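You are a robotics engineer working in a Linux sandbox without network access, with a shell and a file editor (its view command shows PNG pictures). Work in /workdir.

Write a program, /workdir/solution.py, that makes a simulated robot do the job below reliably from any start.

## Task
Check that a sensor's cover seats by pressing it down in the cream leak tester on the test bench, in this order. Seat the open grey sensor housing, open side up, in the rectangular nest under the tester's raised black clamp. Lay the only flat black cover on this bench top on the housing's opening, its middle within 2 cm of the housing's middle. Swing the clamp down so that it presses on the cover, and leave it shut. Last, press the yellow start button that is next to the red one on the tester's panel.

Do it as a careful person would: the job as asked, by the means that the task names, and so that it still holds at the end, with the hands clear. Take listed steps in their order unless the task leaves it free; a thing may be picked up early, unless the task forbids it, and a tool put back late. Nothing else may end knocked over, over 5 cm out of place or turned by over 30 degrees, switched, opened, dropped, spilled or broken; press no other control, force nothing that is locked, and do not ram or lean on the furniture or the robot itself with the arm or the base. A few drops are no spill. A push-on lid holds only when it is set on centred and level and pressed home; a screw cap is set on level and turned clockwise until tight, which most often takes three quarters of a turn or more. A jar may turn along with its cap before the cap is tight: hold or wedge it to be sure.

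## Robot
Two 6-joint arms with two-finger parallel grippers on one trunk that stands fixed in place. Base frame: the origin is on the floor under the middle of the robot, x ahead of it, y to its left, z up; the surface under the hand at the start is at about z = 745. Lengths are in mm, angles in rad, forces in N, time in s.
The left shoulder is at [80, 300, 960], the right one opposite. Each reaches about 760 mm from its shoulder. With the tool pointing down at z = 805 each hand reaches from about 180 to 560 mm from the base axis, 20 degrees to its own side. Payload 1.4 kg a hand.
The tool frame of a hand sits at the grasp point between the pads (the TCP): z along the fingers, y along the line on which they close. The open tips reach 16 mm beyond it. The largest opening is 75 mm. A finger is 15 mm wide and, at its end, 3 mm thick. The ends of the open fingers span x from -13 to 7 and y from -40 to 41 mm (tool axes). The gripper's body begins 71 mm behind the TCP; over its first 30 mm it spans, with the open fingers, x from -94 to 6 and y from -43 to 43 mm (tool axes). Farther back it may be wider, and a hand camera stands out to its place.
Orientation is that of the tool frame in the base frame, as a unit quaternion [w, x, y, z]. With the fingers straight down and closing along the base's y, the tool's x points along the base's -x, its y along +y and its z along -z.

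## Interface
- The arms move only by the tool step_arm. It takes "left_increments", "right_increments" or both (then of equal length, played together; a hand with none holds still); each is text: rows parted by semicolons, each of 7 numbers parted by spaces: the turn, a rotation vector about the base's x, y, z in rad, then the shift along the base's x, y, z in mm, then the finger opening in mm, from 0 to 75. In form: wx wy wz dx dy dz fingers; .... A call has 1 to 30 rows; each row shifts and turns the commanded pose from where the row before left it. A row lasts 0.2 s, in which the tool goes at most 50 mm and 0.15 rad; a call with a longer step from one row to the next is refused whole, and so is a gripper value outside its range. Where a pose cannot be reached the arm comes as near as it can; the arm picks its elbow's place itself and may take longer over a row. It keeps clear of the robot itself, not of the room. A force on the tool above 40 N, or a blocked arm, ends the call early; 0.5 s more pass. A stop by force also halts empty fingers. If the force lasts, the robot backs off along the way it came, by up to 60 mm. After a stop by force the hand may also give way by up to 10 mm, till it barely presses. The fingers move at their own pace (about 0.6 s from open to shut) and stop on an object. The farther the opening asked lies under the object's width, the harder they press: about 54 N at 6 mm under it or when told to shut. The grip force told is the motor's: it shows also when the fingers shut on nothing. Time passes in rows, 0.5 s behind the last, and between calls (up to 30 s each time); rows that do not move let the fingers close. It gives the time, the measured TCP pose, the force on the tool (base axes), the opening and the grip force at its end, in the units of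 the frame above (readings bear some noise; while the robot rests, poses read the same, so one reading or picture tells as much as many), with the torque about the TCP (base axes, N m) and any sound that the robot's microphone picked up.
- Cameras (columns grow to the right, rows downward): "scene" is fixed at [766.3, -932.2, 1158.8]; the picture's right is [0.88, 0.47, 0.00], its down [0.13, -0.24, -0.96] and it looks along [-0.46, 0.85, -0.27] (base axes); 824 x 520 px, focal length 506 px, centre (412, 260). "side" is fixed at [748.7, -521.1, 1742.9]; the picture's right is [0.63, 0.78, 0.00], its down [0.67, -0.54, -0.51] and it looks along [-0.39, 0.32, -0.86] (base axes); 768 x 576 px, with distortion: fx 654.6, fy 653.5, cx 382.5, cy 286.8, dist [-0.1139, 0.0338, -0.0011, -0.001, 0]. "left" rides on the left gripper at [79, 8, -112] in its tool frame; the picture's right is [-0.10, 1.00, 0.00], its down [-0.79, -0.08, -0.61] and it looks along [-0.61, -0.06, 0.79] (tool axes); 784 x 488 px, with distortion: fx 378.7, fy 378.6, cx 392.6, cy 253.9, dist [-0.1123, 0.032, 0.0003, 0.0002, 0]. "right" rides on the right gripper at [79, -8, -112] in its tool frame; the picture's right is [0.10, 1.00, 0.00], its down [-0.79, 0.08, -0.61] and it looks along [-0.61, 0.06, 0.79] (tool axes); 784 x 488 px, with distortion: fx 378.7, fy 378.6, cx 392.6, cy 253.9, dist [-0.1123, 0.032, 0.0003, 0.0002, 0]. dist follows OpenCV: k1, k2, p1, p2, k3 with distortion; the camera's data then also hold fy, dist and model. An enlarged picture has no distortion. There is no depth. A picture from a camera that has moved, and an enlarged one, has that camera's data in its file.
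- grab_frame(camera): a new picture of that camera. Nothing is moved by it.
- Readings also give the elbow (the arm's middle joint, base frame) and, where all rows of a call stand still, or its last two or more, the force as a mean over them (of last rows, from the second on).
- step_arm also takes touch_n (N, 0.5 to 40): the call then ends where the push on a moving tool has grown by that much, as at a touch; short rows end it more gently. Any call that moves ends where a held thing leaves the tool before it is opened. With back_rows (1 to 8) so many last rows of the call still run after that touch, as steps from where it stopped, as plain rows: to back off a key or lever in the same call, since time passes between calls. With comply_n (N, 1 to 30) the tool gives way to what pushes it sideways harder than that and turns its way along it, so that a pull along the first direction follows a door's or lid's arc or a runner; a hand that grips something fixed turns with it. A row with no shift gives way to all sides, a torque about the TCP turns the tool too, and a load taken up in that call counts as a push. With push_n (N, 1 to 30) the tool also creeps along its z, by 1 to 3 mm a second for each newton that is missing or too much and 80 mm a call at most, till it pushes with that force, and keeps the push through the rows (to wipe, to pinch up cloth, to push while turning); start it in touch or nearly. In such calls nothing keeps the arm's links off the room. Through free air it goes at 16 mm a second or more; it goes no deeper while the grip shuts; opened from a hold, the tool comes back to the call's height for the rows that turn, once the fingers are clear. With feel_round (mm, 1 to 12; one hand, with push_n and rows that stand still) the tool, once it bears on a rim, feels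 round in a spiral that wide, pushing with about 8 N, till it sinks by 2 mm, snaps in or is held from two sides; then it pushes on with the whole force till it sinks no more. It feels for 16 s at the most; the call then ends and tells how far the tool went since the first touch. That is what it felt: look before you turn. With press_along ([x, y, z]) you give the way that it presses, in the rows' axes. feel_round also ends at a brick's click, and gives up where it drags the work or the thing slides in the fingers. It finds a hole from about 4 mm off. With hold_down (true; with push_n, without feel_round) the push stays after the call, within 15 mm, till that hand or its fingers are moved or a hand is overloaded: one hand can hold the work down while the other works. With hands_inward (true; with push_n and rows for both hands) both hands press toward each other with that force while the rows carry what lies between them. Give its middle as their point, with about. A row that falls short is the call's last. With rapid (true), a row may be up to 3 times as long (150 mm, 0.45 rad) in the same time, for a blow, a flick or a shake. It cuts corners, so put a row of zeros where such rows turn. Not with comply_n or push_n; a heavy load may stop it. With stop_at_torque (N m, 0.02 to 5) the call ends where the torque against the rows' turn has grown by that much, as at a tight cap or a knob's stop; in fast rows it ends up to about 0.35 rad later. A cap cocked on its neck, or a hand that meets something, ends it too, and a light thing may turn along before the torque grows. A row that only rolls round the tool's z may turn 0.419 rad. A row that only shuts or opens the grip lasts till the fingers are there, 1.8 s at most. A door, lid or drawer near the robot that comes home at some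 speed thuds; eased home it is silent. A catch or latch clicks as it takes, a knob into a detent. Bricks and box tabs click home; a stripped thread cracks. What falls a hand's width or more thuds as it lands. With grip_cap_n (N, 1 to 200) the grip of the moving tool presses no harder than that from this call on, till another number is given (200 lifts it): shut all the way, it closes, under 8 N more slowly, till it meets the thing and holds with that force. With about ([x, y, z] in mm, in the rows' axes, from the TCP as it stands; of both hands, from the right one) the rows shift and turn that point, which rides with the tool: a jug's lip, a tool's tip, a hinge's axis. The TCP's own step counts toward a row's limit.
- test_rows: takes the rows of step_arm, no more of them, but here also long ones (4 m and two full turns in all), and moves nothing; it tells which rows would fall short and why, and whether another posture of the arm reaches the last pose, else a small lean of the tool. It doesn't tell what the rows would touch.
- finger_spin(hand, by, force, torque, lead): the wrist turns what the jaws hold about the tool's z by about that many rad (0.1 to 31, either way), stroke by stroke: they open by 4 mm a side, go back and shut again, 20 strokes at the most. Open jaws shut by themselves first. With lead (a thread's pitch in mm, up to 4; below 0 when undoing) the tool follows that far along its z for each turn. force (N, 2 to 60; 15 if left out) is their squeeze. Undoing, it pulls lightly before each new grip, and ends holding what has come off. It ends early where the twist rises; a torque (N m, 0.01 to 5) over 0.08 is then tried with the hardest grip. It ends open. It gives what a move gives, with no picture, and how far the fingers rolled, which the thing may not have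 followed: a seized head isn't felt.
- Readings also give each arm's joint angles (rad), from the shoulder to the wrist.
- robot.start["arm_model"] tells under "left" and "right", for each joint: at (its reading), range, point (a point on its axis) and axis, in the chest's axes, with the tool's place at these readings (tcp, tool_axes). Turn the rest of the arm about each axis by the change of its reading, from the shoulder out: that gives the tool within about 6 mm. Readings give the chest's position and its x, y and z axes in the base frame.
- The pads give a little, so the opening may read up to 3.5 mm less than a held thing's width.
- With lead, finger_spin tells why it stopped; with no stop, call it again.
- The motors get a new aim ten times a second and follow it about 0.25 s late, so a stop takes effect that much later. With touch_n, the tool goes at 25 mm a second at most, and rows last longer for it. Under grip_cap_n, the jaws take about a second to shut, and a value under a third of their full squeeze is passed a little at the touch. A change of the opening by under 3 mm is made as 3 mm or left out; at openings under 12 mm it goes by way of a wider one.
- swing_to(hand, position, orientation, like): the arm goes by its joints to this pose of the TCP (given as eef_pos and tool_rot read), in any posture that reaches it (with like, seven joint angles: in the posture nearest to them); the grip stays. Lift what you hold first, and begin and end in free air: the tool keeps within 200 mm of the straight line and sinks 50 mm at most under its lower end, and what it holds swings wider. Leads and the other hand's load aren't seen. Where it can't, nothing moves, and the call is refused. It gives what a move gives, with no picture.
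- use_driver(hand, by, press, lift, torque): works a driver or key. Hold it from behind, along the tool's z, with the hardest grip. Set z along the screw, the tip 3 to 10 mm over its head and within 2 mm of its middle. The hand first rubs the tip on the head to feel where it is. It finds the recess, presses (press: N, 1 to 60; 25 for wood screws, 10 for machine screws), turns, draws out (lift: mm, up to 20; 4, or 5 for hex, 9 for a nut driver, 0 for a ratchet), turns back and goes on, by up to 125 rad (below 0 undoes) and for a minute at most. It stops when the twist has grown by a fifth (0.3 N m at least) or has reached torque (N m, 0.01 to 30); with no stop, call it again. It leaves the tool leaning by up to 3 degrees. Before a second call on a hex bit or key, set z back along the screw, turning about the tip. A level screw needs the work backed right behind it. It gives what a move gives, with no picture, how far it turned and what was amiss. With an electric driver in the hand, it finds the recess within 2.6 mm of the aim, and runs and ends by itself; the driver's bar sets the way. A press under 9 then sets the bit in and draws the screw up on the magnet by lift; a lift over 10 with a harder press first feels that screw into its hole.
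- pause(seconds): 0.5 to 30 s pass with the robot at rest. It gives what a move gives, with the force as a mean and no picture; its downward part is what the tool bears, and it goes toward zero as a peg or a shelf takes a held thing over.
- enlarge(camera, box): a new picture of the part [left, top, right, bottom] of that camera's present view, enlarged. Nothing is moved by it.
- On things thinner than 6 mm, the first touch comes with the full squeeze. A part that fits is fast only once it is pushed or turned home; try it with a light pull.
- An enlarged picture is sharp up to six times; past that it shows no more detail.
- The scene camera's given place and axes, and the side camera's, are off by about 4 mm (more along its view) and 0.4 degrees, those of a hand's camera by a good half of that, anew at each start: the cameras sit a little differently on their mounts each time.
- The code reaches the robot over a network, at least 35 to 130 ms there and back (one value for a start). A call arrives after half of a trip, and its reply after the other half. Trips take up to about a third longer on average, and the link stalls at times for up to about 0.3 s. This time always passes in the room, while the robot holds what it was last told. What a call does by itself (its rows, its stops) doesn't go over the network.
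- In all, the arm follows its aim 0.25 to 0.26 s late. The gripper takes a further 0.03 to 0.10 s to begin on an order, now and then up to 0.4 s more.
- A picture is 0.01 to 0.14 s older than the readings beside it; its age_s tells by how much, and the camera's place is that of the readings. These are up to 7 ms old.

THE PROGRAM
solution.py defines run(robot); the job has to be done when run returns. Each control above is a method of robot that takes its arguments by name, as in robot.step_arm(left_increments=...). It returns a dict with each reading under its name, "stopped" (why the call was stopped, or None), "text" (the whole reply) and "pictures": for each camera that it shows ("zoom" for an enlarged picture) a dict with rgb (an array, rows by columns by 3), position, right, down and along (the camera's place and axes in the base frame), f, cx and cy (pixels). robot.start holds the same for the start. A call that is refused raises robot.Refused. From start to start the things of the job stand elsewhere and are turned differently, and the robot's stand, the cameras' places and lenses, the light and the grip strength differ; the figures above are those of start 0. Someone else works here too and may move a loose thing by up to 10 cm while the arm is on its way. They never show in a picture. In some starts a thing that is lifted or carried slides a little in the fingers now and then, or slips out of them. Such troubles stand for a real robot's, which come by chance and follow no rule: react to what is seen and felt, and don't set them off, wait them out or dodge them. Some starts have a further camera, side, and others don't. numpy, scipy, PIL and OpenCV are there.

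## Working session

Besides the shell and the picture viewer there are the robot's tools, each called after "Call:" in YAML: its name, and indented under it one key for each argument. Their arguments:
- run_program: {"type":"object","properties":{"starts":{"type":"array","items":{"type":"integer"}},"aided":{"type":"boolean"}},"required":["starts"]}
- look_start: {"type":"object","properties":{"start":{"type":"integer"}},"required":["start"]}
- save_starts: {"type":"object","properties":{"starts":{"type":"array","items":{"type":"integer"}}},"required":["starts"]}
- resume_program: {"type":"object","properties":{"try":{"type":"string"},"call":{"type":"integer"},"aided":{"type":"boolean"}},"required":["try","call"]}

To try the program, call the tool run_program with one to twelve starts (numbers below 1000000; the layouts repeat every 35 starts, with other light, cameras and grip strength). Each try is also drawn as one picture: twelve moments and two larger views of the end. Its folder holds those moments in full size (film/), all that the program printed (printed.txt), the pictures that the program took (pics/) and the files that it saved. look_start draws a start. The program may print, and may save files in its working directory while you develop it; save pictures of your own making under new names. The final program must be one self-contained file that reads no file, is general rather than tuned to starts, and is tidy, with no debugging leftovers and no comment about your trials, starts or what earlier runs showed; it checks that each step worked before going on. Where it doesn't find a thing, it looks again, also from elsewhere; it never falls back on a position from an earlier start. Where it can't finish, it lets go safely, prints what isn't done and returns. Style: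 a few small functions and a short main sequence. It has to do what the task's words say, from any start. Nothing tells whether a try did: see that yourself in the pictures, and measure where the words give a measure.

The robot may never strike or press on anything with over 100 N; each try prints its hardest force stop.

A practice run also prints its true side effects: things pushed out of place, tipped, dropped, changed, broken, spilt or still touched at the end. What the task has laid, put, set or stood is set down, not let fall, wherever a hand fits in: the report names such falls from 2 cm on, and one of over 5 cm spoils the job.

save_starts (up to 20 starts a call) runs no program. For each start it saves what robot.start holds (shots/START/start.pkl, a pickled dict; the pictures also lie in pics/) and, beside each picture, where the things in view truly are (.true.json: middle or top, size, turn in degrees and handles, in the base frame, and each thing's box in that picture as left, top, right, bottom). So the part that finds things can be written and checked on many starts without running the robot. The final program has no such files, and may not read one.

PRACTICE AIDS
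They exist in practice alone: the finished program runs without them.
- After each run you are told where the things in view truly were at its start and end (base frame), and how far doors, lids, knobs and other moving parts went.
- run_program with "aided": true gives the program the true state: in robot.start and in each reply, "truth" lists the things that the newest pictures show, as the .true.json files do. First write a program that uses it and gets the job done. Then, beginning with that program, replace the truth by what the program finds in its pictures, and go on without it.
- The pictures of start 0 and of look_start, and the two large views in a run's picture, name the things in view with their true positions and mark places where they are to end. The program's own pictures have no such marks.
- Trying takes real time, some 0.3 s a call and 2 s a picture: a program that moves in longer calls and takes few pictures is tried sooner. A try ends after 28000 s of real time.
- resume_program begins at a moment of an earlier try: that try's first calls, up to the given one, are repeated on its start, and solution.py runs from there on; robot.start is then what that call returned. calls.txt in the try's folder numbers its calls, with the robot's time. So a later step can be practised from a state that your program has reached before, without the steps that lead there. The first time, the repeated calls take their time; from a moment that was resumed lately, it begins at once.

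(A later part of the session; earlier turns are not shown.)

Call:
run_program:
  starts: [51,52,54,55,56]

```text
start 51: the program ran to its end; ended at 418 s after 226 calls; force stops 0; side effects: none; picture: runs/027_start51/film.png
truly, at the start (base frame, mm): sensor housing middle [393.0, 142.0, 756.0], turned -7.0 degrees; leak tester nest top [540.0, -150.0, 775.0], turned -90.0 degrees; cover middle [365.0, -345.0, 746.0], turned 7.0 degrees; leak tester clamp middle [613.0, -150.0, 900.0], turned to 85.0 degrees (shut 0.0, open 85.0); leak tester start button middle [723.0, -185.0, 995.0], slid to -0.0 (shut 0.0, open 5.0); pin press power switch middle [458.0, 315.0, 787.0], turned to 0.0 degrees (shut 0.0, open 90.0); pin press right start button middle [515.0, 300.0, 822.0], slid to -0.0 (shut 0.0, open 5.0); pin press ram middle [594.0, 395.0, 989.0], slid to -0.0 (shut 0.0, open 68.0); pin press left start button middle [515.0, 520.0, 822.0], slid to -0.0 (shut 0.0, open 5.0); capacitor middle [636.0, 212.0, 909.0], turned -89.0 degrees; connector pin row middle [618.0, 191.0, 774.0], slid to 0.0 (shut 0.0, open 6.0); capacitor middle [636.0, 168.0, 909.0], turned -88.0 degrees; connector middle [618.0, 191.0, 759.0], turned -88.0 degrees; capacitor middle [682.0, 212.0, 909.0], turned -88.0 degrees; connector pin row middle [674.0, 190.0, 774.0], slid to 0.0 (shut 0.0, open 6.0); parts bin middle [673.0, 191.0, 795.0], turned -90.0 degrees
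truly, at the end (base frame, mm): sensor housing middle [538.0, -152.0, 786.0], turned 90.0 degrees; leak tester nest top [540.0, -150.0, 775.0], turned -90.0 degrees; cover middle [538.0, -152.0, 798.0], turned 90.0 degrees; leak tester clamp middle [551.0, -150.0, 821.0], turned to 0.5 degrees (shut 0.0, open 85.0); leak tester start button middle [723.0, -185.0, 995.0], slid to -0.0 (shut 0.0, open 5.0); pin press power switch middle [458.0, 315.0, 787.0], turned to 0.0 degrees (shut 0.0, open 90.0); pin press right start button middle [515.0, 300.0, 822.0], slid to -0.0 (shut 0.0, open 5.0); leak tester power switch middle [718.0, -345.0, 990.0], turned to 90.0 degrees (shut 0.0, open 90.0); pin press ram middle [594.0, 395.0, 989.0], slid to -0.0 (shut 0.0, open 68.0); heat sink middle [645.0, 59.0, 900.0], turned -88.0 degrees; parts bin middle [705.0, 59.0, 936.0], turned -90.0 degrees; heat sink middle [704.0, 58.0, 900.0], turned -90.0 degrees; pin press left start button middle [515.0, 520.0, 822.0], slid to -0.0 (shut 0.0, open 5.0); capacitor middle [636.0, 212.0, 909.0], turned -89.0 degrees; capacitor middle [636.0, 168.0, 909.0], turned -88.0 degrees; heat sink middle [764.0, 59.0, 900.0], turned -91.0 degrees
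truly, parts that move: leak tester clamp turns from 0 (shut) to 85 (open) degrees: 85 at the start, 0.5 to 85 on the way, 0.5 at the end; leak tester start button slides from 0 (shut) to 5 (open) mm: -0 at the start, -0 to 5 on the way, -0 at the end; pin press power switch turns from 0 (shut) to 90 (open) degrees: 0 at the start, 0 to 0 on the way, 0 at the end; pin press right start button slides from 0 (shut) to 5 (open) mm: -0 at the start, -0 to -0 on the way, -0 at the end; pin press ram slides from 0 (shut) to 68 (open) mm: -0 at the start, -0 to -0 on the way, -0 at the end; pin press left start button slides from 0 (shut) to 5 (open) mm: -0 at the start, -0 to -0 on the way, -0 at the end; connector pin row slides from 0 (shut) to 6 (open) mm: 0 at the start, 0 to 0 on the way, 0 at the end; leak tester power switch turns from 0 (shut) to 90 (open) degrees: 90 at the start, 90 to 90 on the way, 90 at the end

start 52: the program ran to its end; ended at 221 s after 117 calls; force stops 0; side effects: none; picture: runs/027_start52/film.png
truly, at the start (base frame, mm): sensor housing middle [420.0, 8.0, 756.0], turned -166.0 degrees; leak tester nest top [540.0, -150.0, 775.0], turned -90.0 degrees; cover middle [398.0, -382.0, 746.0], turned -49.0 degrees; leak tester clamp middle [613.0, -150.0, 900.0], turned to 85.0 degrees (shut 0.0, open 85.0); leak tester start button middle [723.0, -185.0, 995.0], slid to -0.0 (shut 0.0, open 5.0); pin press power switch middle [458.0, 315.0, 787.0], turned to 0.0 degrees (shut 0.0, open 90.0); pin press right start button middle [515.0, 300.0, 822.0], slid to -0.0 (shut 0.0, open 5.0); pin press ram middle [594.0, 395.0, 989.0], slid to -0.0 (shut 0.0, open 68.0); connector pin row middle [596.0, 191.0,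 774.0], slid to 0.0 (shut 0.0, open 6.0); capacitor middle [636.0, 212.0, 909.0], turned -89.0 degrees; pin press left start button middle [515.0, 520.0, 822.0], slid to -0.0 (shut 0.0, open 5.0); connector middle [596.0, 191.0, 759.0], turned -88.0 degrees; capacitor middle [636.0, 168.0, 909.0], turned -88.0 degrees; capacitor middle [682.0, 212.0, 909.0], turned -88.0 degrees; connector pin row middle [652.0, 190.0, 774.0], slid to 0.0 (shut 0.0, open 6.0); parts bin middle [651.0, 191.0, 795.0], turned -90.0 degrees
truly, at the end (base frame, mm): sensor housing middle [541.0, -151.0, 786.0], turned 90.0 degrees; leak tester nest top [540.0, -150.0, 775.0], turned -90.0 degrees; cover middle [501.0, -150.0, 786.0], turned -90.0 degrees; leak tester clamp middle [613.0, -150.0, 900.0], turned to 85.0 degrees (shut 0.0, open 85.0); leak tester start button middle [723.0, -185.0, 995.0], slid to -0.0 (shut 0.0, open 5.0); pin press power switch middle [458.0, 315.0, 787.0], turned to 0.0 degrees (shut 0.0, open 90.0); pin press right start button middle [515.0, 300.0, 822.0], slid to -0.0 (shut 0.0, open 5.0); pin press ram middle [594.0, 395.0, 989.0], slid to -0.0 (shut 0.0, open 68.0); capacitor middle [636.0, 212.0, 909.0], turned -89.0 degrees; pin press left start button middle [515.0, 520.0, 822.0], slid to -0.0 (shut 0.0, open 5.0); connector pin row middle [596.0, 191.0, 774.0], slid to 0.0 (shut 0.0, open 6.0); capacitor middle [636.0, 168.0, 909.0], turned -88.0 degrees; connector middle [596.0, 191.0, 759.0], turned -88.0 degrees; leak tester power switch middle [718.0, -345.0, 990.0], turned to 90.0 degrees (shut 0.0, open 90.0); capacitor middle [682.0, 212.0, 909.0], turned -88.0 degrees; connector pin row middle [652.0, 190.0, 774.0], slid to 0.0 (shut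 0.0, open 6.0)
truly, parts that move: leak tester clamp turns from 0 (shut) to 85 (open) degrees: 85 at the start, 85 to 85 on the way, 85 at the end; leak tester start button slides from 0 (shut) to 5 (open) mm: -0 at the start, -0 to -0 on the way, -0 at the end; pin press power switch turns from 0 (shut) to 90 (open) degrees: 0 at the start, 0 to 0 on the way, 0 at the end; pin press right start button slides from 0 (shut) to 5 (open) mm: -0 at the start, -0 to -0 on the way, -0 at the end; pin press ram slides from 0 (shut) to 68 (open) mm: -0 at the start, -0 to -0 on the way, -0 at the end; connector pin row slides from 0 (shut) to 6 (open) mm: 0 at the start, 0 to 0 on the way, 0 at the end; pin press left start button slides from 0 (shut) to 5 (open) mm: -0 at the start, -0 to -0 on the way, -0 at the end; leak tester power switch turns from 0 (shut) to 90 (open) degrees: 90 at the start, 90 to 90 on the way, 90 at the end
Stopped because the cover is not to be seen. Not done: lay the cover on it, shut the clamp, press start.

start 54: the program ran to its end; ended at 396 s after 211 calls; force stops 0; side effects: none; picture: runs/027_start54/film.png
truly, at the start (base frame, mm): sensor housing middle [423.0, 170.0, 756.0], turned -27.0 degrees; leak tester nest top [540.0, -100.0, 775.0], turned -90.0 degrees; cover middle [493.0, -396.0, 746.0], turned -97.0 degrees; leak tester clamp middle [613.0, -100.0, 900.0], turned to 85.0 degrees (shut 0.0, open 85.0); leak tester start button middle [723.0, -135.0, 995.0], slid to -0.0 (shut 0.0, open 5.0); pin press power switch middle [458.0, 365.0, 787.0], turned to 0.0 degrees (shut 0.0, open 90.0); pin press right start button middle [515.0, 350.0, 822.0], slid to -0.0 (shut 0.0, open 5.0);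 capacitor middle [636.0, 262.0, 909.0], turned -89.0 degrees; connector pin row middle [627.0, 241.0, 774.0], slid to 0.0 (shut 0.0, open 6.0); pin press ram middle [594.0, 445.0, 989.0], slid to -0.0 (shut 0.0, open 68.0); connector middle [627.0, 241.0, 759.0], turned -88.0 degrees; capacitor middle [682.0, 262.0, 909.0], turned -88.0 degrees; pin press left start button middle [515.0, 570.0, 822.0], slid to -0.0 (shut 0.0, open 5.0); heat sink middle [645.0, 109.0, 900.0], turned -88.0 degrees; connector pin row middle [683.0, 240.0, 774.0], slid to 0.0 (shut 0.0, open 6.0); relay middle [633.0, 132.0, 765.0], turned -92.0 degrees
truly, at the end (base frame, mm): sensor housing middle [538.0, -100.0, 786.0], turned -90.0 degrees; leak tester nest top [540.0, -100.0, 775.0], turned -90.0 degrees; cover middle [534.0, -99.0, 798.0], turned 89.0 degrees; leak tester clamp middle [551.0, -100.0, 821.0], turned to 0.5 degrees (shut 0.0, open 85.0); leak tester start button middle [723.0, -135.0, 995.0], slid to -0.0 (shut 0.0, open 5.0); pin press power switch middle [458.0, 365.0, 787.0], turned to 0.0 degrees (shut 0.0, open 90.0); pin press right start button middle [515.0, 350.0, 822.0], slid to -0.0 (shut 0.0, open 5.0); leak tester power switch middle [718.0, -295.0, 990.0], turned to 90.0 degrees (shut 0.0, open 90.0); heat sink middle [645.0, 109.0, 900.0], turned -88.0 degrees; capacitor middle [636.0, 262.0, 909.0], turned -89.0 degrees; pin press ram middle [594.0, 445.0, 989.0], slid to -0.0 (shut 0.0, open 68.0); parts bin middle [705.0, 109.0, 936.0], turned -90.0 degrees; connector pin row middle [627.0, 241.0, 774.0], slid to 0.0 (shut 0.0, open 6.0); connector middle [627.0, 241.0, 759.0], turned -88.0 degrees; capacitor middle [682.0, 262.0, 909.0], turned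 -88.0 degrees; relay middle [633.0, 85.0, 765.0], turned -91.0 degrees
truly, parts that move: leak tester clamp turns from 0 (shut) to 85 (open) degrees: 85 at the start, 0.5 to 85 on the way, 0.5 at the end; leak tester start button slides from 0 (shut) to 5 (open) mm: -0 at the start, -0 to 5 on the way, -0 at the end; pin press power switch turns from 0 (shut) to 90 (open) degrees: 0 at the start, 0 to 0 on the way, 0 at the end; pin press right start button slides from 0 (shut) to 5 (open) mm: -0 at the start, -0 to -0 on the way, -0 at the end; connector pin row slides from 0 (shut) to 6 (open) mm: 0 at the start, 0 to 0 on the way, 0 at the end; pin press ram slides from 0 (shut) to 68 (open) mm: -0 at the start, -0 to -0 on the way, -0 at the end; pin press left start button slides from 0 (shut) to 5 (open) mm: -0 at the start, -0 to -0 on the way, -0 at the end; leak tester power switch turns from 0 (shut) to 90 (open) degrees: 90 at the start, 90 to 90 on the way, 90 at the end

start 55: the program ran to its end; ended at 384 s after 183 calls; force stops 0; side effects: none; picture: runs/027_start55/film.png
truly, at the start (base frame, mm): sensor housing middle [415.0, -13.0, 756.0], turned -38.0 degrees; leak tester nest top [490.0, -200.0, 775.0], turned -90.0 degrees; cover middle [422.0, -385.0, 746.0], turned -130.0 degrees; leak tester clamp middle [563.0, -200.0, 900.0], turned to 85.0 degrees (shut 0.0, open 85.0); leak tester start button middle [673.0, -235.0, 995.0], slid to -0.0 (shut 0.0, open 5.0); pin press power switch middle [408.0, 265.0, 787.0], turned to 0.0 degrees (shut 0.0, open 90.0); pin press right start button middle [465.0, 250.0, 822.0], slid to -0.0 (shut 0.0, open 5.0); pin press left start button middle [465.0, 470.0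, 822.0], slid to -0.0 (shut 0.0, open 5.0); pin press ram middle [544.0, 345.0, 989.0], slid to -0.0 (shut 0.0, open 68.0); leak tester power switch middle [668.0, -395.0, 990.0], turned to 90.0 degrees (shut 0.0, open 90.0); capacitor middle [586.0, 118.0, 909.0], turned -88.0 degrees; relay middle [552.0, -15.0, 765.0], turned -91.0 degrees; parts bin middle [601.0, 141.0, 795.0], turned -90.0 degrees; heat sink middle [595.0, 9.0, 900.0], turned -88.0 degrees; relay middle [552.0, 32.0, 765.0], turned -92.0 degrees; spare scanner middle [539.0, 607.0, 867.0], turned -90.0 degrees
truly, at the end (base frame, mm): sensor housing middle [491.0, -202.0, 786.0], turned 90.0 degrees; leak tester nest top [490.0, -200.0, 775.0], turned -90.0 degrees; cover middle [452.0, -204.0, 786.0], turned 90.0 degrees; leak tester clamp middle [563.0, -200.0, 900.0], turned to 85.0 degrees (shut 0.0, open 85.0); leak tester start button middle [673.0, -235.0, 995.0], slid to -0.0 (shut 0.0, open 5.0); pin press power switch middle [408.0, 265.0, 787.0], turned to 0.0 degrees (shut 0.0, open 90.0); pin press right start button middle [465.0, 250.0, 822.0], slid to -0.0 (shut 0.0, open 5.0); relay middle [552.0, -15.0, 765.0], turned -91.0 degrees; heat sink middle [595.0, 9.0, 900.0], turned -88.0 degrees; pin press left start button middle [465.0, 470.0, 822.0], slid to -0.0 (shut 0.0, open 5.0); relay middle [552.0, 32.0, 765.0], turned -92.0 degrees; pin press ram middle [544.0, 345.0, 989.0], slid to -0.0 (shut 0.0, open 68.0); parts bin middle [601.0, 9.0, 795.0], turned -90.0 degrees; heat sink middle [654.0, 8.0, 900.0], turned -90.0 degrees; parts bin middle [655.0, 9.0, 936.0], turned -90.0 degrees; relay middle [602.0, 34.0, 765.0], turned -89.0 degrees
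truly, parts that move: leak tester clamp turns from 0 (shut) to 85 (open) degrees: 85 at the start, 85 to 85 on the way, 85 at the end; leak tester start button slides from 0 (shut) to 5 (open) mm: -0 at the start, -0 to -0 on the way, -0 at the end; pin press power switch turns from 0 (shut) to 90 (open) degrees: 0 at the start, 0 to 0 on the way, 0 at the end; pin press right start button slides from 0 (shut) to 5 (open) mm: -0 at the start, -0 to -0 on the way, -0 at the end; pin press left start button slides from 0 (shut) to 5 (open) mm: -0 at the start, -0 to -0 on the way, -0 at the end; pin press ram slides from 0 (shut) to 68 (open) mm: -0 at the start, -0 to -0 on the way, -0 at the end; leak tester power switch turns from 0 (shut) to 90 (open) degrees: 90 at the start, 90 to 90 on the way, 90 at the end; connector pin row slides from 0 (shut) to 6 (open) mm: 0 at the start, 0 to 0 on the way, 0 at the end
Stopped because the cover would not stay in its place. Not done: lay the cover on it, shut the clamp, press start.

start 56: the program ran to its end; ended at 354 s after 193 calls; force stops 0; side effects: none; picture: runs/027_start56/film.png
truly, at the start (base frame, mm): sensor housing middle [478.0, 118.0, 756.0], turned 125.0 degrees; leak tester nest top [540.0, -100.0, 775.0], turned -90.0 degrees; cover middle [370.0, -380.0, 746.0], turned -124.0 degrees; leak tester clamp middle [613.0, -100.0, 900.0], turned to 85.0 degrees (shut 0.0, open 85.0); leak tester start button middle [723.0, -135.0, 995.0], slid to -0.0 (shut 0.0, open 5.0); pin press power switch middle [458.0, 365.0, 787.0], turned to 0.0 degrees (shut 0.0, open 90.0); pin press right start button middle [515.0, 350.0, 822.0], slid to -0.0 (shut 0.0, open 5.0); connector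 pin row middle [596.0, 241.0, 774.0], slid to 0.0 (shut 0.0, open 6.0); capacitor middle [636.0, 262.0, 909.0], turned -89.0 degrees; connector middle [596.0, 241.0, 759.0], turned -88.0 degrees; capacitor middle [636.0, 218.0, 909.0], turned -88.0 degrees; pin press ram middle [594.0, 445.0, 989.0], slid to -0.0 (shut 0.0, open 68.0); connector pin row middle [652.0, 240.0, 774.0], slid to 0.0 (shut 0.0, open 6.0); capacitor middle [682.0, 262.0, 909.0], turned -88.0 degrees; parts bin middle [651.0, 241.0, 795.0], turned -90.0 degrees; connector middle [652.0, 240.0, 759.0], turned -88.0 degrees
truly, at the end (base frame, mm): sensor housing middle [539.0, -101.0, 786.0], turned -90.0 degrees; leak tester nest top [540.0, -100.0, 775.0], turned -90.0 degrees; cover middle [536.0, -98.0, 798.0], turned 90.0 degrees; leak tester clamp middle [551.0, -100.0, 821.0], turned to 0.5 degrees (shut 0.0, open 85.0); leak tester start button middle [723.0, -135.0, 995.0], slid to -0.0 (shut 0.0, open 5.0); pin press power switch middle [458.0, 365.0, 787.0], turned to 0.0 degrees (shut 0.0, open 90.0); pin press right start button middle [515.0, 350.0, 822.0], slid to -0.0 (shut 0.0, open 5.0); leak tester power switch middle [718.0, -295.0, 990.0], turned to 90.0 degrees (shut 0.0, open 90.0); heat sink middle [645.0, 109.0, 900.0], turned -88.0 degrees; capacitor middle [636.0, 262.0, 909.0], turned -89.0 degrees; pin press ram middle [594.0, 445.0, 989.0], slid to -0.0 (shut 0.0, open 68.0); parts bin middle [705.0, 109.0, 936.0], turned -90.0 degrees; connector pin row middle [596.0, 241.0, 774.0], slid to 0.0 (shut 0.0, open 6.0); heat sink middle [704.0, 108.0, 900.0], turned -90.0 degrees; capacitor middle [636.0, 218.0, 909.0], turned -88.0 degrees; connector middle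 [596.0, 241.0, 759.0], turned -88.0 degrees
truly, parts that move: leak tester clamp turns from 0 (shut) to 85 (open) degrees: 85 at the start, 0.5 to 85 on the way, 0.5 at the end; leak tester start button slides from 0 (shut) to 5 (open) mm: -0 at the start, -0 to 5 on the way, -0 at the end; pin press power switch turns from 0 (shut) to 90 (open) degrees: 0 at the start, 0 to 0 on the way, 0 at the end; pin press right start button slides from 0 (shut) to 5 (open) mm: -0 at the start, -0 to -0 on the way, -0 at the end; connector pin row slides from 0 (shut) to 6 (open) mm: 0 at the start, 0 to 0 on the way, 0 at the end; pin press ram slides from 0 (shut) to 68 (open) mm: -0 at the start, -0 to -0 on the way, -0 at the end; leak tester power switch turns from 0 (shut) to 90 (open) degrees: 90 at the start, 90 to 90 on the way, 90 at the end; pin press left start button slides from 0 (shut) to 5 (open) mm: -0 at the start, -0 to -0 on the way, -0 at the end
```

```bash
cd /workdir; cp dev/core.py dev/core_v8.py; python3 dev/sm.py 027; grep -H "^DROP [hc]\|stopped in" runs/027_*/trace.txt | cut -c1-110; for s in 52 55; do echo == $s; awk '/DROP cover/{f=1} f' runs/027_start$s/trace.txt | grep -v "^     move\|^     push\|lies_at\|let_go\|plan\|>> search" | sed -e 's/ corr .*//' -e 's/\[\[housing.*//' | cut -c1-130 | head -24; done; for s in 51 54; do awk '/>> let_go right cover/{b=""} {b=b"\n"$0} /<< let_go/{l=b} END{print l}' runs/027_start$s/trace.txt | cut -c1-130; done
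```

```text
027_start51 Trh(-149,294,1 p10)2! Tlh(-122,228,2)4 P3 Trh(-109,210,-2)4 P1! s1 Trh(-106,120,12)4 P3 Trc(-175,-197,-1 p0)4 P1! Trc(-128,-58,1 p0)1! Trc(-134,-62,8 p0)4 P4 C B
027_start52 Trh(-120,158,0)4 P1! s1 Trh(-118,148,-1)4 P3 Trc(-142,-232,-0 p1)4 P2!
027_start54 Tlh(-118,271,1)4 P3 Trh(-110,176,-4 p10)5 P2! Trh(-64,3,12 p10)4 P3 Trc(-46,-298,-1 p0)4 P1! Trc(-110,-90,15 p0)4 P6 C B
027_start55 Trh(-77,189,3)4 P1! Trh(-150,60,-6)4 P3 Trc(-69,-186,-0 p0)4 P2! s3 Trc(-63,-57,24 p0)1! s1 Trc(-63,-57,24 p0)1! Trc(-63,-57,24 p0)1! Trc(-32,-9,35 p0)1! Trc(-32,-9,35 p0)1! Trc(-32,-9,35 p0)1! Trc(-32,-9,35 p0)1! Trc(-32,-9,35 p0)1! s1 Trc(-40,-4,35 p0)1!
027_start56 Tlh(-63,219,2)4 P3 Trh(-107,171,-5 p10)1! Trh(-110,175,6 p10)4 P1! Trh(-113,43,14 p10)4 P3 Trc(-170,-282,-0 p0)4F12 P1! Trc(-83,-22,24 p0)4 P3 C B
runs/027_start51/trace.txt:DROP housing (-98.7 115.6 43.9 | yaw 107.5 tilt 0.5)
runs/027_start51/trace.txt:DROP cover (-108.6 -60.4 45.6 | yaw 119.1 tilt 0.5)
runs/027_start52/trace.txt:DROP housing (-118.7 146.1 46.3 | yaw 4.6 tilt 0.6)
runs/027_start52/trace.txt:DROP cover (-15.8 -1.7 65.2 | yaw 89.8 tilt 0.7)
runs/027_start54/trace.txt:DROP housing (-40.7 -0.0 46.1 | yaw 90.1 tilt 0.2)
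runs/027_start54/trace.txt:DROP cover (-100.0 -85.7 44.3 | yaw -39.9 tilt 0.5)
runs/027_start55/trace.txt:DROP housing (-77.7 49.2 41.7 | yaw -27.1 tilt 0.4)
runs/027_start55/trace.txt:DROP cover (-16.8 -1.6 61.5 | yaw -90.5 tilt 0.6)
runs/027_start56/trace.txt:DROP housing (-91.7 55.0 40.7 | yaw 172.6 tilt 5.0)
runs/027_start56/trace.txt:DROP cover (-83.2 -23.0 45.2 | yaw -78.7 tilt 0.1)
== 52
DROP cover (-15.8 -1.7 65.2 | yaw 89.8 tilt 0.7)
>> steer right (-1.6 -1.0 59.7 | yaw 89.9 tilt 0.6) 2 
  look v22 right (-1.2 -0.7 77.0 | yaw -90.1 tilt 0.7) fix q 0.85
<< steer -> False 3.1s
<< put -> False 34.6s
  look v23 right (-35.6 -4.4 132.3 | yaw -90.1 tilt 8.6) fix q 0.74
    match cover None q 0.00 in tool None
    match cover None q 0.00 in tool None
    match cover None q 0.00 in tool None
    match cover (-38.8 -1.0 28.7 | yaw 86.7 tilt 28.0) q 0.73 in tool [  4.9 -18.4 101.9]
   find v23 cover -> None 1.9s
  look v24 right (-225.1 -60.7 286.5 | yaw -0.4 tilt 12.4) fix q 0.85
    match cover None q 0.00 in tool None
    match cover None q 0.00 in tool None
    match cover None q 0.00 in tool None
   find v24 cover -> None 
>> survey left
  look v25 left (-221.4 274.0 283.9 | yaw -30.0 tilt 10.9) fix q 0.86
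<< survey -> v25 8.3s
  look v26 left (-230.7 259.7 285.7 | yaw -0.5 tilt 12.0) fix q 0.83
    match cover None q 0.00 in tool None
    match cover None q 0.00 in tool None
    match cover None q 0.00 in tool None
   find v26 cover -> None 
== 55
DROP cover (-16.8 -1.6 61.5 | yaw -90.5 tilt 0.6)
>> steer right (-1.4 -2.3 59.7 | yaw -90.2 tilt 0.5) 2 
  look v21 right (-2.2 -3.4 78.4 | yaw -90.3 tilt 1.2) fix q 0.78
<< steer -> False 3.1s
<< put -> False 47.4s
  look v22 right (-33.4 -5.8 132.5 | yaw -90.6 tilt 7.5) fix q 0.74
    match cover None q 0.00 in tool None
    match cover None q 0.00 in tool None
    match cover None q 0.00 in tool None
   find v22 cover -> None 
  look v23 right (-225.4 -57.7 284.6 | yaw -0.2 tilt 12.5) fix q 0.84
    match cover None q 0.00 in tool None
    match cover None q 0.00 in tool None
    match cover None q 0.00 in tool None
   find v23 cover -> None 
>> survey left
  look v24 left (-221.7 267.5 281.1 | yaw -29.0 tilt 13.4) fix q 0.89
<< survey -> v24 6.6s
  look v25 left (-232.9 259.7 283.9 | yaw -0.3 tilt 11.9) fix q 0.84
    match cover None q 0.00 in tool None
    match cover None q 0.00 in tool None
    match cover None q 0.00 in tool None
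    match cover (-63.1 -57.0 24.0 | yaw 88.7 tilt 1.8) q 0.70 in tool [-114.2 -315.3  290.2]
   find v25 cover -> (-63.1 -57.0 24.0 | yaw 88.7 tilt 1.8) 

>> let_go right cover
     move r 1 (-2.5 -2.8 69.0 | yaw -90.2 tilt 9.7) err [0.8 1.8 2.7] 0.7 F [ 5.  1. -1.] w 60.0 t 353.0
     move r 1 (-2.5 -2.8 79.0 | yaw -90.2 tilt 9.7) err [6.3 1.7 5.3] 1.3 F [-0. -1. -3.] w 60.0 t 354.5
     move r 1 (-2.5 -2.8 79.0 | yaw -90.2 tilt 9.7) err [ 0.2  0.3 -1.1] 0.2 F [ 2.  1. -2.] w 60.0 t 355.9
     move r 2 (-32.5 -2.8 134.0 | yaw -90.2 tilt 9.7) err [1.  1.1 3.6] 0.5 F [-0. -0. -2.] w 60.0 t 358.9
<< let_go -> None 17.3s

>> let_go right cover
     move r 1 (-4.7 -2.9 69.3 | yaw -90.5 tilt 7.7) err [1.5 0.8 2. ] 0.6 F [ 6.  1. -0.] w 59.8 t 328.3
     move r 1 (-4.7 -2.9 78.3 | yaw -90.5 tilt 7.7) err [ 2.  -0.1  1.6] 0.6 F [-1. -0. -2.] w 59.8 t 329.8
     move r 1 (-4.7 -2.9 78.3 | yaw -90.5 tilt 7.7) err [-0.7 -0.5 -1.9] 0.2 F [-5. -2. -2.] w 59.8 t 331.0
     move r 1 (-4.7 -2.9 78.3 | yaw -90.5 tilt 7.7) err [-1.  -0.6 -2.4] 0.3 F [ 8.  3. -2.] w 59.8 t 332.3
     move r 2 (-34.7 -2.9 133.3 | yaw -90.5 tilt 7.7) err [ 2.1 -1.   2.6] 0.3 F [-0. -0. -2.] w 59.8 t 335.5
<< let_go -> None 18.4s
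```

```bash
cd /workdir && ls dev runs | head -100 && wc -l dev/core.py && grep -n "^def \|^class " dev/core.py
```

```text
dev:
006_start0.png
006_start8.png
ba.py
ba2.py
br.sh
build.sh
cl.py
collect.py
core.py
core_v1.py
core_v2.py
core_v3.py
core_v4.py
core_v5.py
core_v6.py
core_v7.py
core_v8.py
debug.py
dims.py
disp.py
dot.py
dot2.py
dot3.py
dot4.py
drift.py
e21.py
e22.py
e23.py
e24.py
e25.py
ed.py
edge0.py
efit.py
eraw.py
evm.py
ex.py
exp1.py
explib.py
fing.pkl
fing0.py
fing1.py
fing2.py
fits.pkl
fp.pkl
fp.py
fp2.py
fp3.py
fq.py
fq2.py
fq3.py
geo.py
inject.py
jfit.py
jl.py
kin.py
lag.py
lag2.py
m1.png
m2.png
m3.png
mc.py
mont.py
montf.py
offs.py
panel.py
rates.py
rf.py
rob.py
rob_011_start12.pkl
rob_012_start1.pkl
rob_012_start12.pkl
rob_012_start2.pkl
rob_012_start3.pkl
show.py
slide.py
sm.py
stiff.py
still.py
summ.py
t1.py
t2.py
t3.py
tclamp.py
tplan.py
track.py

runs:
002_start1
004_start4
005_start5
005_start8
006_start0
006_start8
007_start13
008_start4
008_start5
008_start8
009_start4
010_start8
1195 dev/core.py
29:class Trouble(Exception):
35:def frame(shift=(0, 0, 0), turn=(0, 0, 0)):
42:def level(x, y, z, yaw=0):
46:def hand_at(point, yaw=0, pitch=0):
51:def shifted(pose, x=0, y=0, z=0):
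55:def nudged(pose, steps, pivot=None):
64:def step_to(goal, pose):
69:def apply(pose, points):
73:def tips(hand):
77:def tilt(pose):
81:def doubts(shift, turn, axes=np.eye(4)):
90:def block(x, y, z):
95:def rectangle(x, y, z):
100:def uprights(x, y, z):
104:def ring(radius):
109:def box_edges(box):
114:def walls(outer, inner, z):
120:def sampled(edges, spacing):
130:class Shape:
187:def clamp_at(angle):
191:def hand_pieces(opening):
210:def fingers(opening):
218:def hand_points(opening):
224:def clearance(points, boxes=FURNITURE):
230:def blocked(points, eye, boxes, behind=False):
240:def camera_pose(shot):
247:def lookup(image, pixels):
254:class View:
314:def edge_match(view, slopes, samples, poses):
325:def nearest_edges(view, pixels, normals, radius):
343:def sift(view, samples, pose, doubt, pivot):
363:def refine(view, shape, pose, doubt, pivot, step):
386:def fit(view, shape, pose, doubt, pivot=None):
401:def true_mount(shot, mount, opening):
410:def is_mat(colour):
414:def likely_poses(view, shape, places, yaws, count):
434:def onto_dot(view, guess):
445:def shows_dot(view, part, pose, slack):
454:def match(view, part, guess, likely, possible):
471:def support(part, x, y):
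480:def unrest(part, pose):
488:def is_near_fixture(pose):
492:def credit(part, pose, quality):
499:def spot(view, part, *guesses):
510:def find(view, part):
519:def clamp_angle(view):
529:def buttons(view, mask):
541:def start_button(view):
561:class Arm:
777:def opening_at(pose):
782:def grips(part):
789:def effort(arm, pose, opening):
801:def cheapest(options):
805:def transfer(arm, pose, goal, ways):
816:def relay(arms, part, pose, goal):
834:def plan(arms, part, pose, goal):
847:def survey(arm):
866:def ready(arms, arm):
873:def search(arms, part, view, blockers, likely=()):
893:def stand_off(arm, pose):
903:def holds(arm):
907:def in_hand(arm, view):
920:def way_out(part, pose):
930:def drag(arm, part, pose, grip, shift):
947:def close_in(arm, part, pose, grip, blockers):
968:def take(arm, part, pose, grip, blockers):
993:def steer(arm, goal, within, blockers, sink=0):
1006:def put(arm, goal, blockers):
1030:def open_round(arm):
1039:def lean_clear(arm, part, rise):
1052:def let_go(arm, part):
1065:def lies_at(pose, goal, slack):
1072:def bring(arms, part, goal, view, blockers):
1087:def hook(angle):
1095:def hook_angle(arm):
1100:def press(arm, pose, way):
1111:def swing_clamp(arm, angle):
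1126:def sight_clamp(arm, blockers):
1137:def shut_clamp(arm, blockers):
1148:def press_start(arm):
1169:def give_up(arm):
1177:def run(robot):
```

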